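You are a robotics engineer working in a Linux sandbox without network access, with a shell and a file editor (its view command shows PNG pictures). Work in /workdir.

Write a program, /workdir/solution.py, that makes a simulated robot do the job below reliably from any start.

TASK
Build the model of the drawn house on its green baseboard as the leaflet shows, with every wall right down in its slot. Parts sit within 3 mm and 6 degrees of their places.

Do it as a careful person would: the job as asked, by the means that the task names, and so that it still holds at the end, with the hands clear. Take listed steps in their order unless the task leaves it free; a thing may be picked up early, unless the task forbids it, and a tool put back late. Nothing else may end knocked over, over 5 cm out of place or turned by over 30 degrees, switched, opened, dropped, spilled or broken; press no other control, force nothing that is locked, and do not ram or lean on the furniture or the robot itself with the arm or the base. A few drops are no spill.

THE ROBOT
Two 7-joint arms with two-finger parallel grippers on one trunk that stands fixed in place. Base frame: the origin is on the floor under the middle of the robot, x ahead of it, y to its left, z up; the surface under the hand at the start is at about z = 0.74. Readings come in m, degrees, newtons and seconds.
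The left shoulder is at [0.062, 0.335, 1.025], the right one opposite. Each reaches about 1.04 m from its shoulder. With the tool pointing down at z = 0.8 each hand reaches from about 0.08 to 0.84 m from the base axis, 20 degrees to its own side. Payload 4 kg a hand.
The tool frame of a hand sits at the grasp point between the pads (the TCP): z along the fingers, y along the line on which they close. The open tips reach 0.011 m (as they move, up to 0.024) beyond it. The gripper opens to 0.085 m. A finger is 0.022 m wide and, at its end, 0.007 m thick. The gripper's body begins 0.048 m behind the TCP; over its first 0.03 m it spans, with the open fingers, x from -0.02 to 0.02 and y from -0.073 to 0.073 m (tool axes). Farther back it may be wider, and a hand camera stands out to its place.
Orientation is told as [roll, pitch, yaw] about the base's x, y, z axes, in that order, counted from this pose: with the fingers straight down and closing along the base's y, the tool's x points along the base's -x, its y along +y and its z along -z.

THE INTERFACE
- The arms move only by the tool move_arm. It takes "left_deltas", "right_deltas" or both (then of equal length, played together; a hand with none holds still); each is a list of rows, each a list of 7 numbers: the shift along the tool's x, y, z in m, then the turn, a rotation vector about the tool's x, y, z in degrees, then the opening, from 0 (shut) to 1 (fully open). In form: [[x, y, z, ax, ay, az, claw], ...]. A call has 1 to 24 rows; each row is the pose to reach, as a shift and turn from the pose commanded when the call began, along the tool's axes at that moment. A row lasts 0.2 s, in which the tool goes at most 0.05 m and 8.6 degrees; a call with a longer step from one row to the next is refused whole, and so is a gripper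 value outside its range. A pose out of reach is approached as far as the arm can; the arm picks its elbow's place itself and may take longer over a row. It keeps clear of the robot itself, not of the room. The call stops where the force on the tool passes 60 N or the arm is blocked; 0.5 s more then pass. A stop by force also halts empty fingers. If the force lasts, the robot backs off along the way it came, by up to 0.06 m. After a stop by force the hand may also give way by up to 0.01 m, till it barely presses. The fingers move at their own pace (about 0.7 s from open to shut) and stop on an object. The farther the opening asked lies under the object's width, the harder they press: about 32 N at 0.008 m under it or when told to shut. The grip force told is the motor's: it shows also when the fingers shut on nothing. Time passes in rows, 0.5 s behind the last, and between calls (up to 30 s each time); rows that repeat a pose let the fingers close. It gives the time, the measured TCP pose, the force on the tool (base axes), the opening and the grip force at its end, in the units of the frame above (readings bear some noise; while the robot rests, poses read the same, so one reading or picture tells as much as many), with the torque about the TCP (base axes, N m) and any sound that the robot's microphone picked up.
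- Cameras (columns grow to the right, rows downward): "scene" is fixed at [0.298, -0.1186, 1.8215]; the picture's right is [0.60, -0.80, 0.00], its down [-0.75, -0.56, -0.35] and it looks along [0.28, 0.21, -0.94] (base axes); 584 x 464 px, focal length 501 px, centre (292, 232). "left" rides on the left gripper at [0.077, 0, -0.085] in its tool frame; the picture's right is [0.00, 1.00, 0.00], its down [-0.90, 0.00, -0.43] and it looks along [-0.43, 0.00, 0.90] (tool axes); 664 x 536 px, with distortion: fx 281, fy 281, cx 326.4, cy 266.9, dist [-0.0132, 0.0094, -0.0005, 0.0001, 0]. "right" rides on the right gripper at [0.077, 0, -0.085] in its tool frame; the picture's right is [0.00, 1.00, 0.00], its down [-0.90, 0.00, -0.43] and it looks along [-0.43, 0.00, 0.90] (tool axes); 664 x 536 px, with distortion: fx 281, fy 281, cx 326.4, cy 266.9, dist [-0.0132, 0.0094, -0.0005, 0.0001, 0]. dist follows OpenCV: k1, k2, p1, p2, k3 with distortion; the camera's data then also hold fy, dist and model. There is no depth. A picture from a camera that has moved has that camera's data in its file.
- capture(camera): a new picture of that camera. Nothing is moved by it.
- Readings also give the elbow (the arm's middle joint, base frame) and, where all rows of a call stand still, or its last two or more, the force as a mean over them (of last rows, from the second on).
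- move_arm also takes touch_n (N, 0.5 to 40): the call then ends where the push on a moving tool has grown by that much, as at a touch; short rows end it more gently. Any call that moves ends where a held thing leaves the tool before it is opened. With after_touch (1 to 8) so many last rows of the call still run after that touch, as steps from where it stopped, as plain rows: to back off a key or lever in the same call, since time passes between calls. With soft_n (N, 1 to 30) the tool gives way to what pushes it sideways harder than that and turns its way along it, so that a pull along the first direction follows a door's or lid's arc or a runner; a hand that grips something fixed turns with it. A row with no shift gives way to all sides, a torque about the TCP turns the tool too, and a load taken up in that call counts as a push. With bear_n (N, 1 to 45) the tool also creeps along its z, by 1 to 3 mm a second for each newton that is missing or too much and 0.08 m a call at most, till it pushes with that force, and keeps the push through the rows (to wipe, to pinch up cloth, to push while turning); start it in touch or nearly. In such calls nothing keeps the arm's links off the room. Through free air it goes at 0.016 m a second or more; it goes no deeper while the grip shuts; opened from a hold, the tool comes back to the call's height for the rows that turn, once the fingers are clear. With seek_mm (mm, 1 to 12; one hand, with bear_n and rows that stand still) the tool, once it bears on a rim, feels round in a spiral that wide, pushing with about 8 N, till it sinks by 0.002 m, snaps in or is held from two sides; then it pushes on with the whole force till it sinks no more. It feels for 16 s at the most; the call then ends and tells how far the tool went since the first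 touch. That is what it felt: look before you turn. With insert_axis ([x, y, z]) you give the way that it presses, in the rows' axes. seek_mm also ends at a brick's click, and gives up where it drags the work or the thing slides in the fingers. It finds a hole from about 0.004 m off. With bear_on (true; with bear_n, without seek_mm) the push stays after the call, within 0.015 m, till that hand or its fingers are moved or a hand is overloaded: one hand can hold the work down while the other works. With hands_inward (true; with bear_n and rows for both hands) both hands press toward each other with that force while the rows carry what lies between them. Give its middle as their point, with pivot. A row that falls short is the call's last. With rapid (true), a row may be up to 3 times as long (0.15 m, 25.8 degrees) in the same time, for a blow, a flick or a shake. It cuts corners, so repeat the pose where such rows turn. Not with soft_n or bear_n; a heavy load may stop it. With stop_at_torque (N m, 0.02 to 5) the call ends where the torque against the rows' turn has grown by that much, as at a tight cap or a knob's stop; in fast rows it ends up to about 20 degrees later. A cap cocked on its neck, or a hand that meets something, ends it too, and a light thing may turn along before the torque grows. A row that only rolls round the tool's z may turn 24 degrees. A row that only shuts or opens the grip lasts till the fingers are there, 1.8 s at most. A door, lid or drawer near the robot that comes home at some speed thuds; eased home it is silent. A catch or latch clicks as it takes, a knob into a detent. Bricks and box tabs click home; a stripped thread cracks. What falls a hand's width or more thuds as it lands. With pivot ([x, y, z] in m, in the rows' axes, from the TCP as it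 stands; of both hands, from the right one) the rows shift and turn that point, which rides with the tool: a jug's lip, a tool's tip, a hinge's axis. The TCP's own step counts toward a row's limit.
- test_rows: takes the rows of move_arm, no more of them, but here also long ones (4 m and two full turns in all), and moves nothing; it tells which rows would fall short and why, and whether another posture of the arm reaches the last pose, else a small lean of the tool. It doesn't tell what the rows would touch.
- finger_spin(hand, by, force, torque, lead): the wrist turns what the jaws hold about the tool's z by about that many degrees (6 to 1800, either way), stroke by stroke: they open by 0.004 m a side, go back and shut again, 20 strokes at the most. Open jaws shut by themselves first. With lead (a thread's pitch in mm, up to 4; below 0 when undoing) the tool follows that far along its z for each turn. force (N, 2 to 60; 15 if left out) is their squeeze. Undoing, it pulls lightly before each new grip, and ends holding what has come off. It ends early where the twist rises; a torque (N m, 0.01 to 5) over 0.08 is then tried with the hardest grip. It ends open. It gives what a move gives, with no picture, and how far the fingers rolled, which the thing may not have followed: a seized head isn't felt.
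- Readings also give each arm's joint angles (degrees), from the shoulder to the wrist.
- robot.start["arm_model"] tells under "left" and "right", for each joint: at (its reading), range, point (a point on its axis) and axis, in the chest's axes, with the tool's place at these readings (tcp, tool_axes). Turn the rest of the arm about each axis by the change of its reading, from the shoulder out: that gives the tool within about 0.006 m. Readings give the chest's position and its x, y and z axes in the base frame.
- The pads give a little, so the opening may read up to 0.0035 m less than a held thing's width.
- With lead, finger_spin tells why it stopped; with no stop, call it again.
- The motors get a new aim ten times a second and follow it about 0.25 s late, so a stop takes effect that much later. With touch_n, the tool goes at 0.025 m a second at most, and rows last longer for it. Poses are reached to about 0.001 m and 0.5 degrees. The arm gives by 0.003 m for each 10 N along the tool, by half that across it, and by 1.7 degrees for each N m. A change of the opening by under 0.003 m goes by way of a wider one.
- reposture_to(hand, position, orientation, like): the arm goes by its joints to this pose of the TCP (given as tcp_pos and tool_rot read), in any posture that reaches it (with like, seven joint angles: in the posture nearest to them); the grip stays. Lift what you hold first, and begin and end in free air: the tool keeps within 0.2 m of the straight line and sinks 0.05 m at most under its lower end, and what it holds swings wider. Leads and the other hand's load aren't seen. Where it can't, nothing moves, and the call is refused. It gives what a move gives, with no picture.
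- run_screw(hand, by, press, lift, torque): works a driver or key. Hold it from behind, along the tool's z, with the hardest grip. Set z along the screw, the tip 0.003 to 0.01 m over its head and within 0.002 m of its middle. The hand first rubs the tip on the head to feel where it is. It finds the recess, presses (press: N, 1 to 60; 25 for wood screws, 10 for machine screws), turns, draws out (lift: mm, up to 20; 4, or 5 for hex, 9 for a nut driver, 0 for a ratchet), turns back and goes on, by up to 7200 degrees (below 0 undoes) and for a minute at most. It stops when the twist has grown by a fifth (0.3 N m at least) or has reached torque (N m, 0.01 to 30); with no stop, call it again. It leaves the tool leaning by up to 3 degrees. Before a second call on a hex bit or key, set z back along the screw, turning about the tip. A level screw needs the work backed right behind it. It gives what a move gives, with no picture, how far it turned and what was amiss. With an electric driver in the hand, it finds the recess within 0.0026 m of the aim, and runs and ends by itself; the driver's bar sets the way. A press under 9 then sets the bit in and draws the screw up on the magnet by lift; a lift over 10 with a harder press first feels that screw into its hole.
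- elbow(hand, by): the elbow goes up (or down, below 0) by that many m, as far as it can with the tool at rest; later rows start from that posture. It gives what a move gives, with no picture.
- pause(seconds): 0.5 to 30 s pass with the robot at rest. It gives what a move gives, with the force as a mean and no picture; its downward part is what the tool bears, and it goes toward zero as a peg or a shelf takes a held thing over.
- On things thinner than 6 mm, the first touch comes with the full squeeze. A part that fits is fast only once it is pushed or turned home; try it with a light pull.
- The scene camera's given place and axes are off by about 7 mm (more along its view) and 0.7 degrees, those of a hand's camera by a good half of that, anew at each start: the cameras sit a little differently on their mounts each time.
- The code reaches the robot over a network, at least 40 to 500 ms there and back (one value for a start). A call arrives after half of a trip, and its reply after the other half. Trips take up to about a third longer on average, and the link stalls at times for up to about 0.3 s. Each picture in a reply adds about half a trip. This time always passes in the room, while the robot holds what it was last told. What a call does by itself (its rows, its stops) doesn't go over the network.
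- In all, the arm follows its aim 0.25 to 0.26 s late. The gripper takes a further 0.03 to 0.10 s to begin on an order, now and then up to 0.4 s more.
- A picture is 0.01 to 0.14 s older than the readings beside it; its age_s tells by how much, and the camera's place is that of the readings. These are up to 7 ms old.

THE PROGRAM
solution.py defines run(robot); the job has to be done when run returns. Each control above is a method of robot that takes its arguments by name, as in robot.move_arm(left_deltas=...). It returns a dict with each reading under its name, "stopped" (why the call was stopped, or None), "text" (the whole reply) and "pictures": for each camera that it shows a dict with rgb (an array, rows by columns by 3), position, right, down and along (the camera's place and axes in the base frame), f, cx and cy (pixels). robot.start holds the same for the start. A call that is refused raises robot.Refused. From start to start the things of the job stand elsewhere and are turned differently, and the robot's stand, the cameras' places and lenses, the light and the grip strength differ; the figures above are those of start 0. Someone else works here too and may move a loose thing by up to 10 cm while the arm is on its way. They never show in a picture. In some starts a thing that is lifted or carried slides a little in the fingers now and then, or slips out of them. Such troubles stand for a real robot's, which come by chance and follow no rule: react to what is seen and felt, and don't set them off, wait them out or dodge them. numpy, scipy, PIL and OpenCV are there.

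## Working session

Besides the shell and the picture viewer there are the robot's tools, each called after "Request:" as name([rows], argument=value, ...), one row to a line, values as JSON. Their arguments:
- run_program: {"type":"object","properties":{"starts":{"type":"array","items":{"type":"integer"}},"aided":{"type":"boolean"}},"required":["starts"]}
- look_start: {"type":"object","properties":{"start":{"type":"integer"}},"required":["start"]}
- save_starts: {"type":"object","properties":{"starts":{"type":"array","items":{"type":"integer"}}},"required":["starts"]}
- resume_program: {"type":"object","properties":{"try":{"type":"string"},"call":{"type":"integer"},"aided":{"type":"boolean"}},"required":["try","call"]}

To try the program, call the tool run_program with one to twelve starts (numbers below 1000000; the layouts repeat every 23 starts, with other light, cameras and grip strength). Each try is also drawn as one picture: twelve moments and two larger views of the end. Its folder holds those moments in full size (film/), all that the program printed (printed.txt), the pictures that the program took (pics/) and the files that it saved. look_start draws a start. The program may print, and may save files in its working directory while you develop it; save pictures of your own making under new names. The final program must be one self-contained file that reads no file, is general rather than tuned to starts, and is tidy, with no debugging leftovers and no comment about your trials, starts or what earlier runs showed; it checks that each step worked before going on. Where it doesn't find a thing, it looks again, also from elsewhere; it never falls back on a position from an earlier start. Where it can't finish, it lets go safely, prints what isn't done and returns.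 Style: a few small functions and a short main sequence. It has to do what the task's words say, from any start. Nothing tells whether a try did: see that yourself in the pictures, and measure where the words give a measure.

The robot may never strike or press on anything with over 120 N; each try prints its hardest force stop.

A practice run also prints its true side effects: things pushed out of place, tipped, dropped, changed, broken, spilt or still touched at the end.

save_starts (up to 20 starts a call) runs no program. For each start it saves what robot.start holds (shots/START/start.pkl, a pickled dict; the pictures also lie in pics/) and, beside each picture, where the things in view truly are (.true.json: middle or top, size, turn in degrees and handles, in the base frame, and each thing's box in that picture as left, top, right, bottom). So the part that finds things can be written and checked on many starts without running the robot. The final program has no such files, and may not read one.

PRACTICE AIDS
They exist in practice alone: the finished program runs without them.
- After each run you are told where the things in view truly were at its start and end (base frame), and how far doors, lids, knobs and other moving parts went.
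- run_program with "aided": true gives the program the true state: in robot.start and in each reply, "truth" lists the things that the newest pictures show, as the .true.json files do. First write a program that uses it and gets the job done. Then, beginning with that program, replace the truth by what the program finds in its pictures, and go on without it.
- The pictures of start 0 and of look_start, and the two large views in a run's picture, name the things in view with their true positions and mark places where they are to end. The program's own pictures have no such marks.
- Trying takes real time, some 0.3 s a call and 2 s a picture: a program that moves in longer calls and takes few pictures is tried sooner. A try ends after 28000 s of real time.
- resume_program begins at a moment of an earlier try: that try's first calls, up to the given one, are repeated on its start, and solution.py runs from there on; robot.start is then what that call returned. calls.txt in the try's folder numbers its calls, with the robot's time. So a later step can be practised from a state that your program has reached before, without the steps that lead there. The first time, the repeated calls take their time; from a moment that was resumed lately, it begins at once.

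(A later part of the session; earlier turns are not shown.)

View /workdir/tmp/a.png

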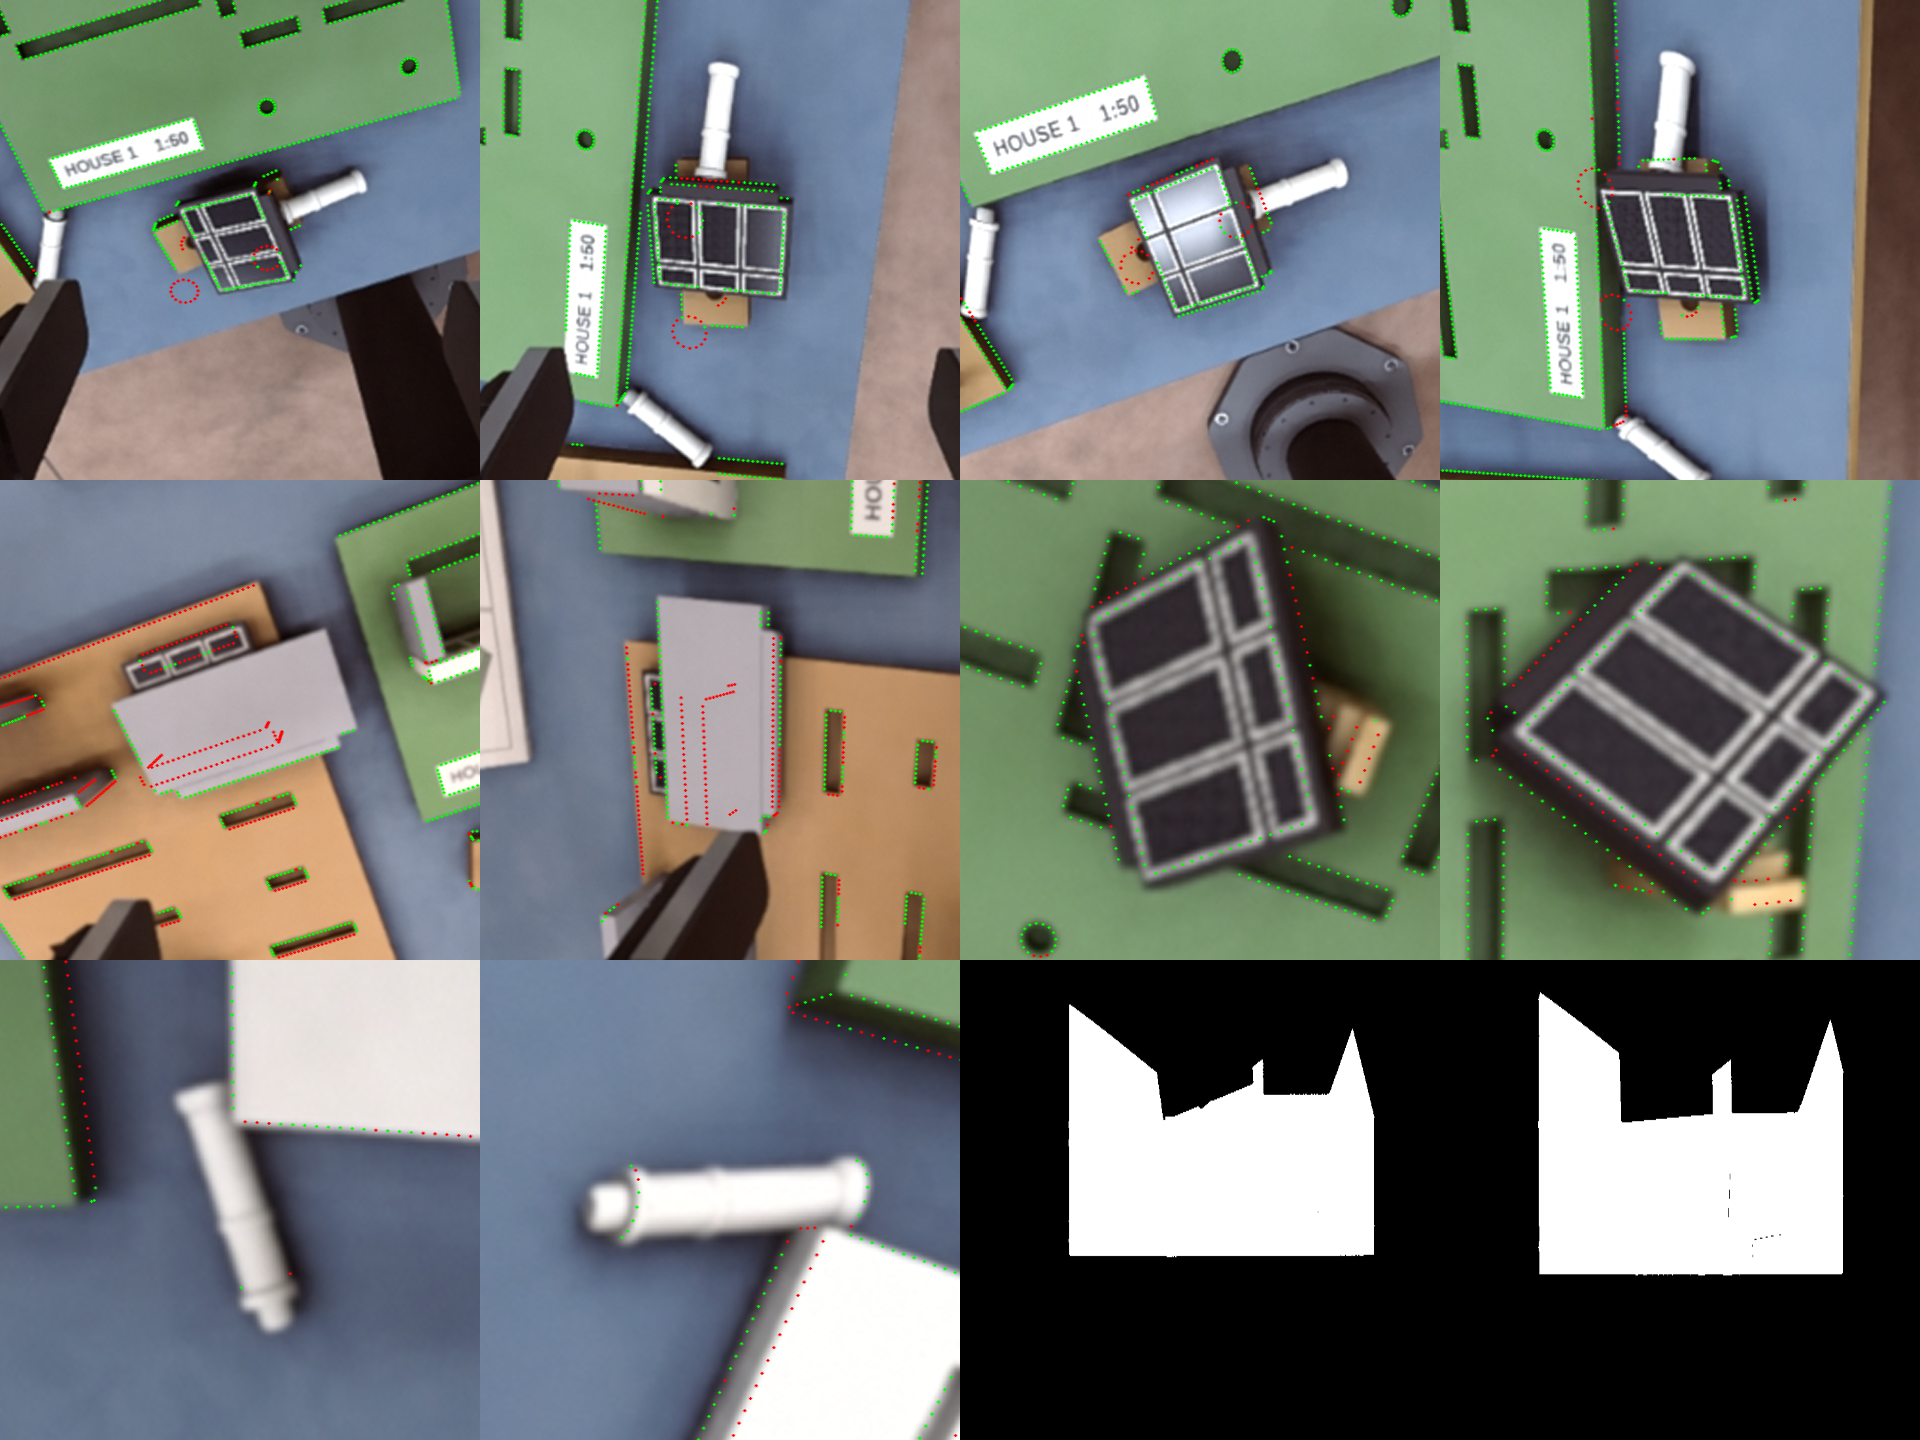

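```bash
cd /workdir && ls && wc -l src/* && cat build.py && cat src/10_geometry.py src/20_kit.py
```

```text
build.py
pics
runs
shots
solution.py
src
start0
tmp
  198 src/10_geometry.py
  135 src/20_kit.py
  231 src/30_vision.py
   96 src/35_search.py
  167 src/40_arm.py
  127 src/50_plan.py
  384 src/60_job.py
   29 src/dev_drops.txt
   74 src/dev_tail.txt
 1441 total
"""python build.py [final | drops "<expr of part>"]: joins src/*.py into solution.py (dev build keeps '# DEV' lines and adds logging)."""
import glob,sys
def source(dev=True):
    s=''.join(open(f).read() for f in sorted(glob.glob('/workdir/src/*.py')))
    if dev: return s+open('/workdir/src/dev_tail.txt').read()
    return ''.join(l for l in s.splitlines(True) if not l.rstrip().endswith('# DEV'))
if __name__=='__main__':
    s=source(sys.argv[1:]!=['final'])
    if sys.argv[1:2]==['drops']: s+=open('/workdir/src/dev_drops.txt').read()+'\n\nDROP_P = lambda part: '+sys.argv[2]+'\n'
    compile(s,'solution.py','exec'); open('/workdir/solution.py','w').write(s); print(s.count('\n'),'lines')
"""Builds the model house on its green baseboard, in the order of the leaflet.

Every part is a small model of boxes and cylinders. The models are matched to the hand cameras'
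pictures, first by colour and then by their edges, and they also serve to choose grips that touch
nothing else. Lengths are in millimetres, angles in degrees, and poses are 4 x 4 matrices.
"""
from collections import namedtuple
from functools import cached_property, lru_cache
from itertools import product

import cv2
import numpy as np
from numpy.linalg import inv, norm
from scipy.spatial import cKDTree
from scipy.spatial.distance import cdist
from scipy.spatial.transform import Rotation

TABLE_Z = 740.0
X, Y, Z = AXES = np.eye(3)


class Mishap(Exception):
    """A step did not work out."""


# ---------------------------------------------------------------- geometry

def frame(rotation=AXES, position=(0, 0, 0)):
    result = np.eye(4)
    result[:3, :3], result[:3, 3] = rotation, position
    return result


def pose(x=0, y=0, z=0, yaw=0, pitch=0, roll=0):
    return frame(Rotation.from_euler("xyz", [roll, pitch, yaw], degrees=True).as_matrix(), (x, y, z))


def turn(vector):
    return Rotation.from_rotvec(vector, degrees=True).as_matrix()


def to_step(motion):
    """A pose as six numbers: a shift and a rotation vector."""
    return np.r_[motion[:3, 3], Rotation.from_matrix(motion[:3, :3]).as_rotvec(degrees=True)]


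def from_step(step):
    return frame(turn(step[3:]), step[:3])


def shifted(place, by):
    return frame(position=by) @ place


def apply(place, points):
    return points @ place[:3, :3].T + place[:3, 3]


def unit(vectors):
    return vectors / (norm(vectors, axis=-1, keepdims=True) + 1e-12)


def angle(cosine):
    return np.degrees(np.arccos(np.clip(cosine, -1, 1)))


def swing(start, end):
    """The shortest turn from one direction to another, as a rotation vector."""
    return unit(np.cross(start, end)) * angle(unit(start) @ unit(end))


def distinct(places, spacing, count):
    """The first so many poses that differ from each other."""
    kept = []
    for place in places:
        if len(kept) < count and all(norm(to_step(inv(other) @ place)) > spacing for other in kept):
            kept.append(place)
    return kept


def ramp(value, zero, one):
    return np.clip((value - zero) / (one - zero), 0, 1)


# ---------------------------------------------------------------- shapes

BLUE, GREEN, WOOD, LIGHT, DARK = range(5)
WIDE = 999.0
CORNERS = np.array(list(product((-1, 1), repeat=3)))
CIRCLE = np.array([turn(Z * a) @ X for a in np.arange(0, 360, 22.5)])
Piece = namedtuple("Piece", "edges hull colour centre half facing")
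Body = namedtuple("Body", "shape pose")


def edge(a, b, normals, radius=0, bright=False):
    """Samples along an edge: point, direction, its faces' normals, a round outline's radius, if it is a bright line."""
    points = np.linspace(a, b, max(1, round(norm(b - a) / 3)) + 2)[1:-1]
    return [[*p, *unit(b - a), *normals[0], *normals[1], radius, bright] for p in points]


def box(x, y, length, width, bottom, top, colour=DARK, bevel=0):
    centre, half = np.array([x, y, (bottom + bevel + top) / 2]), np.array([length, width, top - bottom - bevel]) / 2
    edges = []
    for i, a, b in product(range(3), (-1, 1), (-1, 1)):
        first, second = a * AXES[i - 1], b * AXES[i - 2]
        middle, along = centre + half * (first + second), half * AXES[i]
        edges += edge(middle - along, middle + along, (first, second))
    return Piece(edges, centre + half * CORNERS - bevel * Z * (CORNERS < 0), colour, centre, half, None)


def cylinder(diameter, bottom, top, colour, rim=True):
    radius = diameter / 2
    edges = [row for r in (-radius, radius) for row in edge(Z * bottom, Z * top, (Z, -Z), r)]
    if rim:
        edges += [[*(n * radius + Z * top), *np.cross(Z, n), *Z, *n, 0, False] for n in CIRCLE]
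    hull = np.vstack([CIRCLE * radius + Z * z for z in (bottom, top)])
    half = np.array([0.7 * radius, 0.7 * radius, (top - bottom) / 2])
    return Piece(edges, hull, colour, hull.mean(0), half, None)


def mark(centre, length, width, colour=None, facing=Z, bright=False):
    """A flat rectangle on a face: a label, a window or the mouth of a slot."""
    hull = centre + np.array([(-1, -1), (1, -1), (1, 1), (-1, 1)]) @ [X * length, np.cross(facing, X) * width] / 2
    edges = [row for i in range(4) for row in edge(hull[i - 1], hull[i], (facing, facing), 0, bright)]
    return Piece(edges, hull, colour, None, None, facing)


def hole(centre, diameter):
    hull = centre + CIRCLE * diameter / 2
    edges = [[*p, *np.cross(Z, n), *Z, *Z, 0, False] for p, n in zip(hull, CIRCLE)]
    return Piece(edges, hull, None, None, None, Z)


class Shape:
    """A rigid body of pieces; the first gives its main colour. A handle is a piece and the axes to grip it along."""

    def __init__(self, *pieces, handles=()):
        self.pieces, self.handles = pieces, handles
        self.hull = np.vstack([p.hull for p in pieces])
        self.centres = np.array([p.centre for p in pieces if p.facing is None])
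        self.halves = np.array([p.half for p in pieces if p.facing is None])
        self.middle = np.average(self.centres, 0, self.halves.prod(1))
        self.volume = 8 * self.halves.prod(1).sum()
        edges = np.array([row for p in pieces for row in p.edges])
        across = 0.2 * (edges[:, 6:9] - edges[:, 9:12])
        seam = (self.holds(edges[:, :3] + across) | self.holds(edges[:, :3] - across)) & across.any(1)
        self.edges = edges[~seam]
        self.few_edges = self.edges[np.linspace(0, len(self.edges) - 1, 48, dtype=int)]

    def holds(self, points):
        return (abs(points[:, None] - self.centres) < self.halves + 0.01).all(2).any(1)


class Solids:
    """The boxes of several bodies, for distances and lines of sight."""

    def __init__(self, bodies):
        frames = [(inv(body.pose), body.shape) for body in bodies]
        self.rotations = np.array([f[:3, :3] for f, shape in frames for _ in shape.centres])
        self.offsets = np.vstack([f[:3, 3] - shape.centres for f, shape in frames])[..., None]
        self.halves = np.vstack([shape.halves for _, shape in frames])[..., None]
        self.owners = [body for body in bodies for _ in body.shape.centres]

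    def distance(self, points):
        outside = abs(self.rotations @ points.T + self.offsets) - self.halves
        return (norm(np.maximum(outside, 0), axis=1) + np.minimum(outside.max(1), 0)).min(0)

    def entry(self, starts, ends, margin=0):
        """How far from each start to its end (0 to 1) the first box is met; 1 where none is."""
        start, ray = self.rotations @ starts.T + self.offsets, self.rotations @ (ends - starts).T + 1e-9
        middle, spread = -start / ray, (self.halves + margin) / abs(ray)
        enters, leaves = np.clip((middle - spread).max(1), 0, 1), (middle + spread).min(1)
        return np.where(enters < leaves, enters, 1).min(0)

    def hide(self, points, eye, owner):
        """Which of the owner's points cannot be seen from the eye."""
        return self.entry(points, eye, np.array([-0.1 if o is owner else 1.0 for o in self.owners])[:, None, None]) < 1

    def heights(self, grid, eye):
        """How high over a grid on the table the lines of sight from the eye end."""
        rows = [self.entry(np.broadcast_to(eye, row.shape), row) for row in grid]
        return (1 - np.array(rows)) * (eye[2] - TABLE_Z)


def corners(body):
    return apply(body.pose, body.shape.hull)


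def clearance(body, others):
    """The least distance from a body to the others (below 0 where they overlap), up to 20."""
    low, high = corners(body).min(0) - 20, corners(body).max(0) + 20
    near = [o for o in others if (corners(o).max(0) > low).all() and (corners(o).min(0) < high).all()]
    if not near:
        return 20.0
    own, theirs = (np.vstack([apply(b.pose, b.shape.edges[:, :3]) for b in group]) for group in ([body], near))
    return min(20.0, Solids(near).distance(own).min(), Solids([body]).distance(theirs).min())


# ---------------------------------------------------------------- the kit

Wall = namedtuple("Wall", "length tab colour in_rack in_house")
GROUND_WALLS = {
    "tall glazed wall": Wall(70, 56, DARK, (61, -75), (110, 24, 90)),
    "short plain wall": Wall(70, 50, LIGHT, (61, 125), (14, 24, 90)),
    "arched door wall": Wall(57, 43, WOOD, (61, 25), (85.5, -16, 0)),
    "arched window wall": Wall(46, 32, WOOD, (61, -125), (33, -16, 0)),
    "long plain wall": Wall(104, 88, LIGHT, (-61, -25), (62, 64, 0)),
    "wing end wall": Wall(34, 22, LIGHT, (61, -25), (-106, 34, 90)),
    "wing window wall": Wall(119, 103, LIGHT, (-61, -125), (-50.5, 12, 0)),
    "wing back wall": Wall(119, 96, LIGHT, (-61, 25), (-50.5, 56, 0)),
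}
UPPER_WALLS = {
    "low glazed wall": Wall(70, 44, DARK, (61, 75), (48, 22, 90)),
    "short upper wall": Wall(70, 38, LIGHT, (-61, 125), (-48, 22, 90)),
    "long boarded wall": Wall(104, 80, WOOD, (-61, -75), (0, -18, 0)),
    "long upper wall": Wall(104, 72, LIGHT, (-61, 75), (0, 62, 0)),
}
COLUMNS = {"left column": (-25, (20, -56)), "right column": (25, (104, -56))}


def slots(walls, z):
    sizes = [(9, w.tab + 1) if w.in_house[2] else (w.tab + 1, 9) for w in walls.values()]
    return [mark((*w.in_house[:2], z), *size) for w, size in zip(walls.values(), sizes)]


def wall_shape(wall, height):
    body, tab = box(0, 0, wall.length, 8, 8, height, wall.colour), box(0, 0, wall.tab, 8, 0, 8, wall.colour, bevel=1.5)
    frames = [mark((0, 4.3 * side, height / 2 + 3.3), 63, height - 12.5, facing=side * Y, bright=True)
              for side in (-1, 1) if wall.colour == DARK]
    return Shape(body, tab, *frames, handles=[(body, [0, 1]), (box(0, 0, wall.tab, 8, 0, height), [2])])


def slab(plate, knob, *details):
    return Shape(plate, knob, *details, handles=[(knob, [0, 1])])


BOARD = Shape(box(0, 0, 260, 164, 0, 18, GREEN), mark((-68, -60, 18), 90, 20, LIGHT), mark((62, 24, 18), 41, 17),
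              *slots(GROUND_WALLS, 18), *(hole((*place, 18), 9.6) for _, place in COLUMNS.values()))
RACK = Shape(box(-9, 0, 236, 286, 0, 14, WOOD),
             *(mark((*wall.in_rack, 14), wall.tab + 4, 10) for wall in (GROUND_WALLS | UPPER_WALLS).values()))
HOLDER = Shape(box(0, 0, 90, 36, 0, 14, WOOD), *(hole((x, 0, 14), 9.6) for x, _ in COLUMNS.values()))
COLUMN = Shape(cylinder(12, 10, 58, LIGHT, rim=False), cylinder(8.6, 0, 7, LIGHT, rim=False),
               cylinder(15, 7, 10, LIGHT), cylinder(15, 58, 61, LIGHT), handles=[(cylinder(15, 7, 61, LIGHT), [0, 1])])
STAIRS = Shape(*(box(5 * i - 17.5, 0, 5, 16, 0, 13.5 + 5.5 * i, WOOD, 1.5) for i in range(8)),
               handles=[(box(8, 0, 24, 16, 0, 46), [1]), (box(0, 0, 40, 16, 0, 13), [0])])
PORCH_DECK = slab(box(0, 0, 116, 140, 5, 17, LIGHT), box(0, 22, 20, 24, 17, 39, WOOD),
                  box(0, 22, 87, 71, 0, 5, LIGHT), *slots(UPPER_WALLS, 17))
WING_DECK = slab(box(0, 0, 118.5, 74, 5, 17), box(6.75, 9, 56, 14, 17, 32, WOOD), box(6.75, 9, 103, 35, 0, 5))
WING_ROOF = slab(box(0, 0, 112, 58, 7, 12, LIGHT), box(0, 0, 36, 16, 12, 26, LIGHT),
                 box(0, 0, 56, 14, 0, 7, LIGHT), mark((0, 0, 26), 31.7, 11.7, DARK))
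MAIN_ROOF = slab(box(0, 0, 110, 94, 5, 11), cylinder(24, 11, 28, LIGHT), box(0, 0, 87, 71, 0, 5))
STOREY = Shape(box(0, 0, 116, 52, 0, 40, LIGHT), mark((0, 0, 40), 57, 15),
               *(mark((22 * i, 26 * side, 22), 15.5, 17.5, DARK, side * Y) for i in range(-2, 3) for side in (-1, 1)),
               handles=[(box(0, 0, 116, 52, 0, 40), [1, 2])])


class Thing:
    """A shape that rides on its base (a thing or a hand), or stands by itself; local is None while it is lost."""

    def __init__(self, name, shape, base=None, local=None):
        self.name, self.shape, self.base, self.local = name, shape, base, local
        self.last_seen = None

    @property
    def known(self):
        return self.local is not None and (self.base is None or self.base.known)

    @property
    def pose(self):
        return self.base.pose @ self.local if self.base else self.local

    @property
    def middle(self):
        return apply(self.pose, self.shape.middle)

    @property
    def chain(self):
        """The thing itself, then all that it rides on."""
        return [self] + (self.base.chain if self.base else [])

    def put(self, place, base=None):
        self.base, self.local = base, inv(base.pose) @ place if base else place

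    def lose(self):
        self.last_seen = self.pose
        self.put(None)


class Part(Thing):
    """A thing that belongs at a place on its seat, goes in by some depth and fits in so many ways round."""

    def __init__(self, name, shape, seat, place, depth, ways, base=None, local=None):
        super().__init__(name, shape, base, local)
        self.seat, self.depth = seat, depth
        self.places = np.array([place @ pose(yaw=360 * i / ways) for i in range(ways)])
        self.origin = base and self.whereabouts()

    def whereabouts(self):
        return Thing(self.name, self.shape, self.base, self.local)

    @property
    def in_place(self):
        if self.base is not self.seat:
            return False
        offset = apply(self.local, self.shape.middle) - apply(self.places[0], self.shape.middle)
        return norm(offset[:2]) < 2 and offset[2] < 1.5 and angle(self.local[2, 2]) < 3


def wall_parts(walls, height, rack, seat, foot):
    return [Part(name, wall_shape(w, height), seat, pose(*w.in_house[:2], foot, w.in_house[2]), 7, 2,
                 rack, pose(*w.in_rack, 7)) for name, w in walls.items()]


def make_kit():
    """The board, the rack and the column holder, and then the parts in the leaflet's order."""
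    board, rack, holder = Thing("baseboard", BOARD), Thing("wall rack", RACK), Thing("column holder", HOLDER)
    wing_deck = Part("wing deck", WING_DECK, board, pose(-55.75, 25, 67), 5, 1)
    porch_deck = Part("porch deck", PORCH_DECK, board, pose(62, 2, 67), 5, 1)
    storey = Part("wing storey", STOREY, wing_deck, pose(6.75, 9, 17), 15, 2)
    return [board, rack, holder], [
        Part("staircase", STAIRS, board, pose(62, 24, 10), 8, 1),
        *wall_parts(GROUND_WALLS, 61, rack, board, 11),
        *(Part(name, COLUMN, board, pose(*place, 11), 7, 16, holder, pose(x, 0, 7))
          for name, (x, place) in COLUMNS.items()),
        wing_deck,
        porch_deck,
        *wall_parts(UPPER_WALLS, 55, rack, porch_deck, 10),
        storey,
        Part("wing roof", WING_ROOF, storey, pose(0, 0, 33), 7, 2),
        Part("main roof", MAIN_ROOF, porch_deck, pose(0, 22, 60), 5, 2),
    ]
```

```bash
cd /workdir && cat src/30_vision.py src/35_search.py
```

```text
# ---------------------------------------------------------------- seeing

CELL = 3.0
PLAN_ORIGIN = np.array([0.0, -1100.0])
PLAN = np.dstack([*np.mgrid[0:420, 0:734] * CELL, np.full((420, 734), TABLE_Z)]) + [*PLAN_ORIGIN, 0]
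COARSE, FINE, LOCAL = (10, 10, 7, 7, 5, 3, 2, 2), (5, 4, 3, 2, 2), (3, 2, 2)

# How far a pose may be off: along x, y, z and about x, y, z.
SLIDING = (4, 4, 0, 0, 0, 3)
TUMBLED = (5, 5, 5, 8, 8, 8)
SEATED = (1, 1, 1, 1, 1, 1)
GRIPPED = (3, 0.4, 3, 0.5, 4, 0.7)
CAMERA_JITTER = (0.3, 0.3, 0.3, 0.08, 0.08, 0.08)
CAMERA_MOUNT = (8, 8, 8, 1, 1, 1)
FIRM = (0, 0, 0, 0, 0, 0)
ATTEMPTS = [(LOCAL, FIRM), (COARSE, FIRM), *((FINE, nudge) for nudge in np.random.default_rng(0).normal(size=(24, 6)))]
Edges = namedtuple("Edges", "points along pixels normals bright")


class View:
    """A picture with its camera's pose, and the hands that hide things in it."""

    def __init__(self, picture, camera, hands):
        self.picture, self.pose, self.hands = picture, camera, hands
        self.rgb = cv2.GaussianBlur(picture["rgb"].astype("f4"), (0, 0), 0.7)

    @property
    def eye(self):
        return self.pose[:3, 3]

    def pixels(self, points):
        lens, local = self.picture, (points - self.eye) @ self.pose[:3, :3]
        a, b = (np.clip(local[..., i] / np.maximum(local[..., 2], 1), -3, 3) for i in (0, 1))
        k1, k2, p1, p2, k3 = lens["dist"]
        r = a * a + b * b
        radial = 1 + r * (k1 + r * (k2 + r * k3))
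        return np.stack([lens["f"] * (a * radial + 2 * p1 * a * b + p2 * (r + 2 * a * a)) + lens["cx"],
                         lens["fy"] * (b * radial + 2 * p2 * a * b + p1 * (r + 2 * b * b)) + lens["cy"]], -1)

    def cells(self, points):
        """Where points appear on the plan of the table, as row and column."""
        rays = points - self.eye
        on_table = self.eye + rays * (TABLE_Z - self.eye[2]) / np.minimum(rays[:, 2:], -1)
        return (on_table[:, :2] - PLAN_ORIGIN) / CELL

    @cached_property
    def colours(self):
        """How well each pixel fits each colour (0 to 1), judged against the blue of the table."""
        logs = np.log(self.rgb + 8)
        blueness = logs[..., 2] - logs[..., 0]
        table = np.median(logs[blueness > np.percentile(blueness, 95) - 0.12], 0)
        red, green, blue = (logs - table).transpose(2, 0, 1)
        warmth, tint, light = red - blue, green - (red + blue) / 2, (red + green + blue) / 3
        is_blue, is_green = ramp(warmth, 0.18, 0.1), ramp(tint, 0.14, 0.2) * ramp(warmth, 0.85, 0.7)
        other = (1 - is_blue) * (1 - is_green)
        return np.float32([is_blue, is_green, other * ramp(warmth, 0.52, 0.66) * ramp(tint, -0.02, 0.03),
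                           other * ramp(warmth, 0.6, 0.5) * ramp(light, -0.5, -0.25),
                           other * ramp(warmth, 0.85, 0.7) * ramp(light, -0.25, -0.5)])

    @cached_property
    def plan(self):
        """The colours as seen on the plane of the table: 1 fits, -1 does not, 0 is out of sight."""
        open_sight = np.ones(self.rgb.shape[:2], "f4")
        for piece in self.hands[0].shape.pieces:
            points = apply(self.hands[0].pose, piece.hull)
            if ((points - self.eye) @ self.pose[:3, 2]).min() > 5:
                fill(open_sight, self.pixels(points), 0)
        lookup = self.pixels(PLAN).astype("f4")
        return np.array([cv2.remap((2 * fits - 1) * open_sight, lookup, None, cv2.INTER_LINEAR)
                         for fits in self.colours])


def fill(canvas, pixels, value):
    cv2.fillConvexPoly(canvas, cv2.convexHull(np.int32(pixels * 16)), value, shift=4)


def visible_edges(view, thing, solids):
    """The thing's edge points that are in sight."""
    place, edges = thing.pose, thing.shape.edges
    along, first, second = (edges[:, i:i + 3] @ place[:3, :3].T for i in (3, 6, 9))
    points = apply(place, edges[:, :3])
    points += edges[:, 12:13] * unit(np.cross(along, view.eye - points))
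    pixels = view.pixels(points)
    tangents = view.pixels(points + along) - pixels
    faced = np.maximum(*(((view.eye - points) * face).sum(1) for face in (first, second))) > 0
    framed = ((pixels > 6) & (pixels < np.array(view.rgb.shape[1::-1]) - 7)).all(1)
    shown = np.flatnonzero(faced & framed & (norm(tangents, axis=1) > 0.25))
    shown = shown[~solids.hide(points[shown], view.eye, thing)]
    return [column[shown] for column in (points, along, pixels, unit(tangents)[:, ::-1] * [1, -1], edges[:, 13] > 0)]


def clear_edges(view, things, group):
    """The group's visible edge points that no other edge runs close to in the picture."""
    solids = Solids(things + view.hands)
    edges = [np.concatenate(column) for column in zip(*(visible_edges(view, thing, solids) for thing in group))]
    points, along, pixels, normals, bright = edges
    i, j = cKDTree(pixels).query_pairs(6, output_type="ndarray").T
    close = ((abs((normals[i] * normals[j]).sum(1)) > 0.9) & (abs(((pixels[i] - pixels[j]) * normals[i]).sum(1)) < 3.2)
             & (norm(np.cross(points[i] - points[j], along[i]), axis=1) > 1.3))
    clear = bright | ~np.isin(range(len(points)), [i[close], j[close]])
    return Edges(*(column[clear] for column in edges))


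def nearest_edges(view, edges, reach):
    """How far along each edge point's normal the picture has an edge, and how distinct it is (0 to 1)."""
    if not len(edges.points):
        return np.zeros(0), np.zeros(0)
    steps = np.arange(-reach - 2, reach + 2.1, 0.5)
    lines = edges.pixels[:, None] + edges.normals[:, None] * steps[:, None]
    sideways = edges.normals[:, None, ::-1] * [1, -1]
    profile = np.mean([cv2.remap(view.rgb, np.float32(lines + i * sideways), None, cv2.INTER_CUBIC,
                                 borderMode=cv2.BORDER_REPLICATE) for i in (-1, 0, 1)], 0)
    ridge = (2 * profile[:, 3:-3] - profile[:, 6:] - profile[:, :-6]).mean(2)
    contrast = np.where(edges.bright[:, None], ridge, norm(profile[:, 4:-2] - profile[:, 2:-4], axis=2))
    before, peak, after, steps = contrast[:, :-2], contrast[:, 1:-1], contrast[:, 2:], steps[4:-4]
    merit = np.sqrt(abs(peak)) * np.exp(-(steps / reach) ** 2) * ((peak > before) & (peak >= after) & (peak > 4))
    best = np.arange(len(merit)), merit.argmax(1)
    between = 0.25 * (before - after)[best] / np.minimum((before - 2 * peak + after)[best], -1e-6)
    found = merit[best] > 0
    return found * (steps[best[1]] + between), found * np.minimum(peak[best] / 25, 1)


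def sensitivity(points, gradients, centre):
    """How edge offsets change as the points make a small step in the given frame."""
    local = gradients @ centre[:3, :3]
    return np.hstack([local, np.radians(np.cross(apply(inv(centre), points), local))])


def riders(thing, things):
    return [other for other in things if thing in other.chain]


def edge_equations(views, things, thing, centre, reach):
    """For each edge point: its sensitivity to the thing, each camera and the mount; its offset and its weight."""
    equations = []
    for number, view in enumerate(views):
        edges = clear_edges(view, things, riders(thing, things))
        gradients = ((view.pixels(edges.points + AXES[:, None]) - edges.pixels) * edges.normals).sum(2).T
        rows = np.zeros((len(gradients), len(views) + 2, 6))
        rows[:, 0] = sensitivity(edges.points, gradients, centre)
        rows[:, number + 1] = rows[:, -1] = -sensitivity(edges.points, gradients, view.pose)
        equations.append((rows, *nearest_edges(view, edges, reach)))
    return [np.concatenate(column) for column in zip(*equations)]


def fit(views, things, thing, doubt, reaches=FINE, centre=None, nudge=FIRM, jitter=FIRM, mount=FIRM):
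    """Moves a thing, and the cameras if they are in doubt too, till its edges meet the pictures'.

    Returns how far the thing went, in units of its doubt, and the correction of the cameras' mount.
    """
    centre = frame(position=thing.middle) if centre is None else centre
    doubts, place, cameras = np.array([doubt, *[jitter] * len(views), mount]), thing.pose, [v.pose for v in views]
    steps = np.r_[nudge, np.zeros(doubts.size - 6)]
    for reach in (*reaches, None):
        motions = [from_step(step) for step in steps.reshape(-1, 6) * doubts]
        thing.put(centre @ motions[0] @ inv(centre) @ place, thing.base)
        for view, camera, motion in zip(views, cameras, motions[1:]):
            view.pose = camera @ motions[-1] @ motion
        if not reach:
            return norm(steps[:6]), motions[-1]
        rows, offsets, weights = edge_equations(views, things, thing, centre, reach)
        rows = (rows * doubts).reshape(-1, doubts.size)
        offsets = offsets + rows @ steps
        for scale in (0.6, 0.4, 0.3, 0.2, 0.2, 0.2):
            weighted = rows.T * weights / (1 + ((offsets - rows @ steps) / (scale * reach)) ** 2)
            steps = np.linalg.solve(weighted @ rows + np.eye(doubts.size), weighted @ offsets)


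def support(views, things, thing):
    """The share of the edges of a thing and its riders that the pictures bear out."""
    group = riders(thing, things)
    offsets, weights = np.hstack([nearest_edges(view, clear_edges(view, things, group), 2) for view in views])
    return ramp(abs(offsets), 1.2, 0.5) @ ramp(weights, 0.12, 0.3) / (len(offsets) + 5)


def settle(views, things, thing, doubt, centre=None, enough=1):
    """Fits a thing from several starting poses, keeps the fit that is best borne out, and gives its support."""
    start, fits = thing.local, []
    for reaches, nudge in ATTEMPTS:
        thing.local = start
        distance, _ = fit(views, things, thing, doubt, reaches, centre, nudge)
        share = support(views, things, thing)
        fits.append((share - 0.03 * min(distance, 2), share, thing.local))
        if share > enough:
            break
    _, share, thing.local = max(fits, key=lambda found: found[0])
    return share


def paint(view, bodies, corner, size):
    """The colours that the bodies would give to a part of the view's plan; -1 elsewhere."""
    canvas = np.full(size, -1, "i2")
    hulls = [(apply(body.pose, piece.hull), piece, body.pose) for body in bodies for piece in body.shape.pieces]
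    hulls.sort(key=lambda h: (round(h[0][:, 2].min()), -norm(h[0].mean(0)[:2] - view.eye[:2])))
    for hull, piece, place in hulls:
        if piece.colour and (piece.facing is None or (view.eye - hull[0]) @ place[:3, :3] @ piece.facing > 0):
            fill(canvas, (view.cells(hull) - corner)[:, ::-1], piece.colour)
    return canvas


def slide(view, plan, group, place, reach):
    """Slides the painted group over the plan, up to reach cells from a place; gives the best score and place."""
    bodies = [Body(shape, place @ local) for shape, local in group]
    cells = view.cells(np.vstack([corners(body) for body in bodies]))
    low, high = np.int32(cells.min(0)) - 4, np.int32(cells.max(0)) + 6
    if (low < reach).any() or (high + reach > plan.shape[1:]).any():
        return -1.0, place
    canvas = paint(view, bodies, low, high - low)
    window = plan[:, low[0] - reach:high[0] + reach, low[1] - reach:high[1] + reach]
    halo = cv2.dilate(np.uint8(canvas > 0), np.ones((7, 7))) > (canvas > 0)
    layers = [(window[colour], canvas == colour) for colour in np.unique(canvas)[1:]]
    layers.append(((window[BLUE] - window[group[0].shape.pieces[0].colour]) / 2, halo))
    scores = sum(cv2.matchTemplate(seen, np.float32(mask), cv2.TM_CCORR) / mask.sum() ** 0.5 for seen, mask in layers)
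    best = np.array(np.unravel_index(scores.argmax(), scores.shape))
    return scores.max() / sum(mask.sum() ** 0.5 for _, mask in layers), shifted(place, [*(best - reach) * CELL, 0])


def guesses(view, group, rests, others):
    """The places where the group's colours fit best, apart from what the other things explain."""
    plan = view.plan * (paint(view, others, (0, 0), PLAN.shape[:2]) < 0)
    main = cv2.blur(np.float32(plan[group[0].shape.pieces[0].colour] > 0), (48, 48), borderType=cv2.BORDER_CONSTANT)
    least = 0.3 * np.sort(np.ptp(group[0].shape.hull, axis=0))[:2].prod() / (48 * CELL) ** 2
    tiles = PLAN[::36, ::36][main[::36, ::36] > least]
    tiles = tiles[norm(tiles - view.eye, axis=1) < 1.6 * (view.eye[2] - TABLE_Z)]
    rough = [slide(view, plan, group, pose(*tile, yaw) @ rest, 22)
             for tile in tiles for rest in rests for yaw in range(0, 360, 12)]
    likely = [place for score, place in sorted(rough, key=lambda guess: -guess[0]) if score > 0.2]
    return [max((slide(view, plan, group, frame(turn(Z * yaw) @ place[:3, :3], place[:3, 3]), 5)
                 for yaw in range(-10, 11, 2)), key=lambda guess: guess[0]) for place in distinct(likely, 30, 6)]


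# ---------------------------------------------------------------- finding a part that has fallen

SCOPE, DIRECTIONS = 300, 12
PATCH = np.dstack([*np.mgrid[-SCOPE:SCOPE, -SCOPE:SCOPE], np.zeros((2 * SCOPE, 2 * SCOPE))])
FLIPS = Rotation.create_group("O").as_matrix()


def patch_cells(points, spot):
    """Where points on the table lie on the patch round a spot, as rows and columns."""
    return np.moveaxis(np.int32(np.clip(points[..., :2] - spot[:2] + SCOPE + 0.5, 0, 2 * SCOPE - 1)), -1, 0)


class Clues:
    """What a view shows round a spot on the table, apart from what the known things explain."""

    def __init__(self, view, spot, shape, known):
        self.eye, self.spot = view.eye, spot
        self.edges = shape.few_edges
        lookup, solids = np.float32(view.pixels(PATCH + spot)), Solids(known + view.hands)
        patch = cv2.remap(view.rgb, lookup, None, cv2.INTER_LINEAR, borderMode=cv2.BORDER_REPLICATE)
        lines = cv2.Canny(np.uint8(patch), 12, 30, L2gradient=True)
        for cell in self.cells(np.vstack([visible_edges(view, thing, solids)[0] for thing in known])).T:
            cv2.circle(lines, cell[::-1], 2, 0, -1)
        slopes = np.angle(((np.gradient(patch, axis=1) - 1j * np.gradient(patch, axis=0)) ** 2).sum(2))
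        layers = [lines * (np.cos(slopes - 2 * np.pi * i / DIRECTIONS) > 0.82) for i in range(DIRECTIONS)]
        self.distances = np.array([cv2.distanceTransform(~layer, cv2.DIST_L2, 3) for layer in layers])
        fits = view.colours[[LIGHT, DARK] + [WOOD] * any(piece.colour != LIGHT for piece in shape.pieces)].sum(0)
        self.foreign = 1 - cv2.dilate(cv2.remap(ramp(fits, 0, 1), lookup, None, cv2.INTER_LINEAR), np.ones((11, 11)))
        self.cover = solids.heights((PATCH + spot)[1::3, 1::3], view.eye) + TABLE_Z
        self.cover[((lookup < 0) | (lookup > view.rgb.shape[1::-1])).any(2)[1::3, 1::3]] = np.inf

    def cells(self, points):
        return patch_cells(self.eye + (points - self.eye) * (TABLE_Z - self.eye[2]) / (points - self.eye)[..., 2:], self.spot)

    def evidence(self, places, tolerance):
        """How strongly the view speaks for each of many poses of the shape."""
        points, along, first, second = (self.edges[:, i:i + 3] @ places[:, :3, :3].swapaxes(1, 2) for i in (0, 3, 6, 9))
        points += places[:, None, :3, 3]
        if self.edges[:, 12].any():
            points += self.edges[:, 12:13] * unit(np.cross(along, self.eye - points))
        rays, (row, column) = points - self.eye, self.cells(points)
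        tangent = along - rays * along[..., 2:] / rays[..., 2:]
        direction = np.int32(np.arctan2(tangent[..., 1], tangent[..., 0]) / np.pi * DIRECTIONS + DIRECTIONS + 0.5) % DIRECTIONS
        faced = np.minimum((rays * first).sum(2), (rays * second).sum(2)) < 0
        votes = ramp(self.distances[direction, row, column], tolerance, 0) - 0.35 - self.foreign[row, column]
        return (votes * faced * (points[..., 2] + tolerance > self.cover[row // 3, column // 3])).sum(1)


def about_middle(shape, rotations, middles):
    """A stack of poses with these rotations and the shape's middle at these points."""
    places = np.tile(np.eye(4), (len(rotations), 1, 1))
    places[:, :3, :3], places[:, :3, 3] = rotations, middles - rotations @ shape.middle
    return places


def scatter(shape, spot, known, chance, count=60000):
    """Random poses round the spot, half of them flat on a side, lowered onto what is there."""
    flat = turn(chance.uniform(0, 360, (count, 1)) * Z) @ chance.choice(FLIPS, count)
    rotations = turn(chance.normal(size=(count, 3)) * chance.choice([0, 25], (count, 1))) @ flat
    places = about_middle(shape, rotations, spot + chance.normal(size=(count, 3)) * [55, 55, 0])
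    points = shape.few_edges[:, :3] @ rotations.swapaxes(1, 2) + places[:, None, :3, 3]
    ground = Solids(known).heights((PATCH + spot)[1::3, 1::3], spot + 1e5 * Z) + TABLE_Z
    places[:, 2, 3] += (ground[tuple(patch_cells(points, spot) // 3)] - points[..., 2]).max(1)
    return places


def climb(clues, shape, places, chance):
    """Lets scattered poses climb towards the evidence in ever finer steps, and gives the best distinct ones."""
    places = places[:, None]
    for kept, tolerance in ((2000, 10), (1000, 8), (500, 6), (300, 5), (200, 4), (100, 3), (100, 3)):
        scores = sum(clue.evidence(np.vstack(places), tolerance) for clue in clues).reshape(len(places), -1)
        best = places[np.arange(len(places)), scores.argmax(1)][np.argsort(-scores.max(1))[:kept]]
        places = best.repeat(20, 0)
        shifts, turns = chance.normal(size=(2, len(places), 3)) * tolerance * np.linspace(0, 0.5, 20)[np.arange(len(places)) % 20, None]
        places = about_middle(shape, turn(1.5 * turns) @ places[:, :3, :3], (places @ [*shape.middle, 1])[:, :3] + shifts).reshape(-1, 20, 4, 4)
    return distinct(best, 10, 10)


def discover(views, known, part, spot):
    """Puts the part in the pose near the spot that the views bear out best, and tells how well they do."""
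    chance, clues = np.random.default_rng(0), [Clues(view, spot, part.shape, known) for view in views]

    def judged(place):
        part.put(place)
        fit(views, known + [part], part, TUMBLED)
        evidence = sum(clue.evidence(part.pose[None], 3)[0] for clue in clues) / len(part.shape.few_edges)
        return evidence * support(views, known + [part], part), part.pose

    places = [part.last_seen, *climb(clues, part.shape, scatter(part.shape, spot, known, chance), chance)]
    _, best = max(map(judged, places), key=lambda found: found[0])
    flips = about_middle(part.shape, best[:3, :3] @ FLIPS, apply(best, part.shape.middle))
    merit, best = max(map(judged, flips), key=lambda found: found[0])
    part.put(max(best @ inv(part.places[0]) @ part.places, key=lambda twin: twin[2, 1]))
    return merit
```

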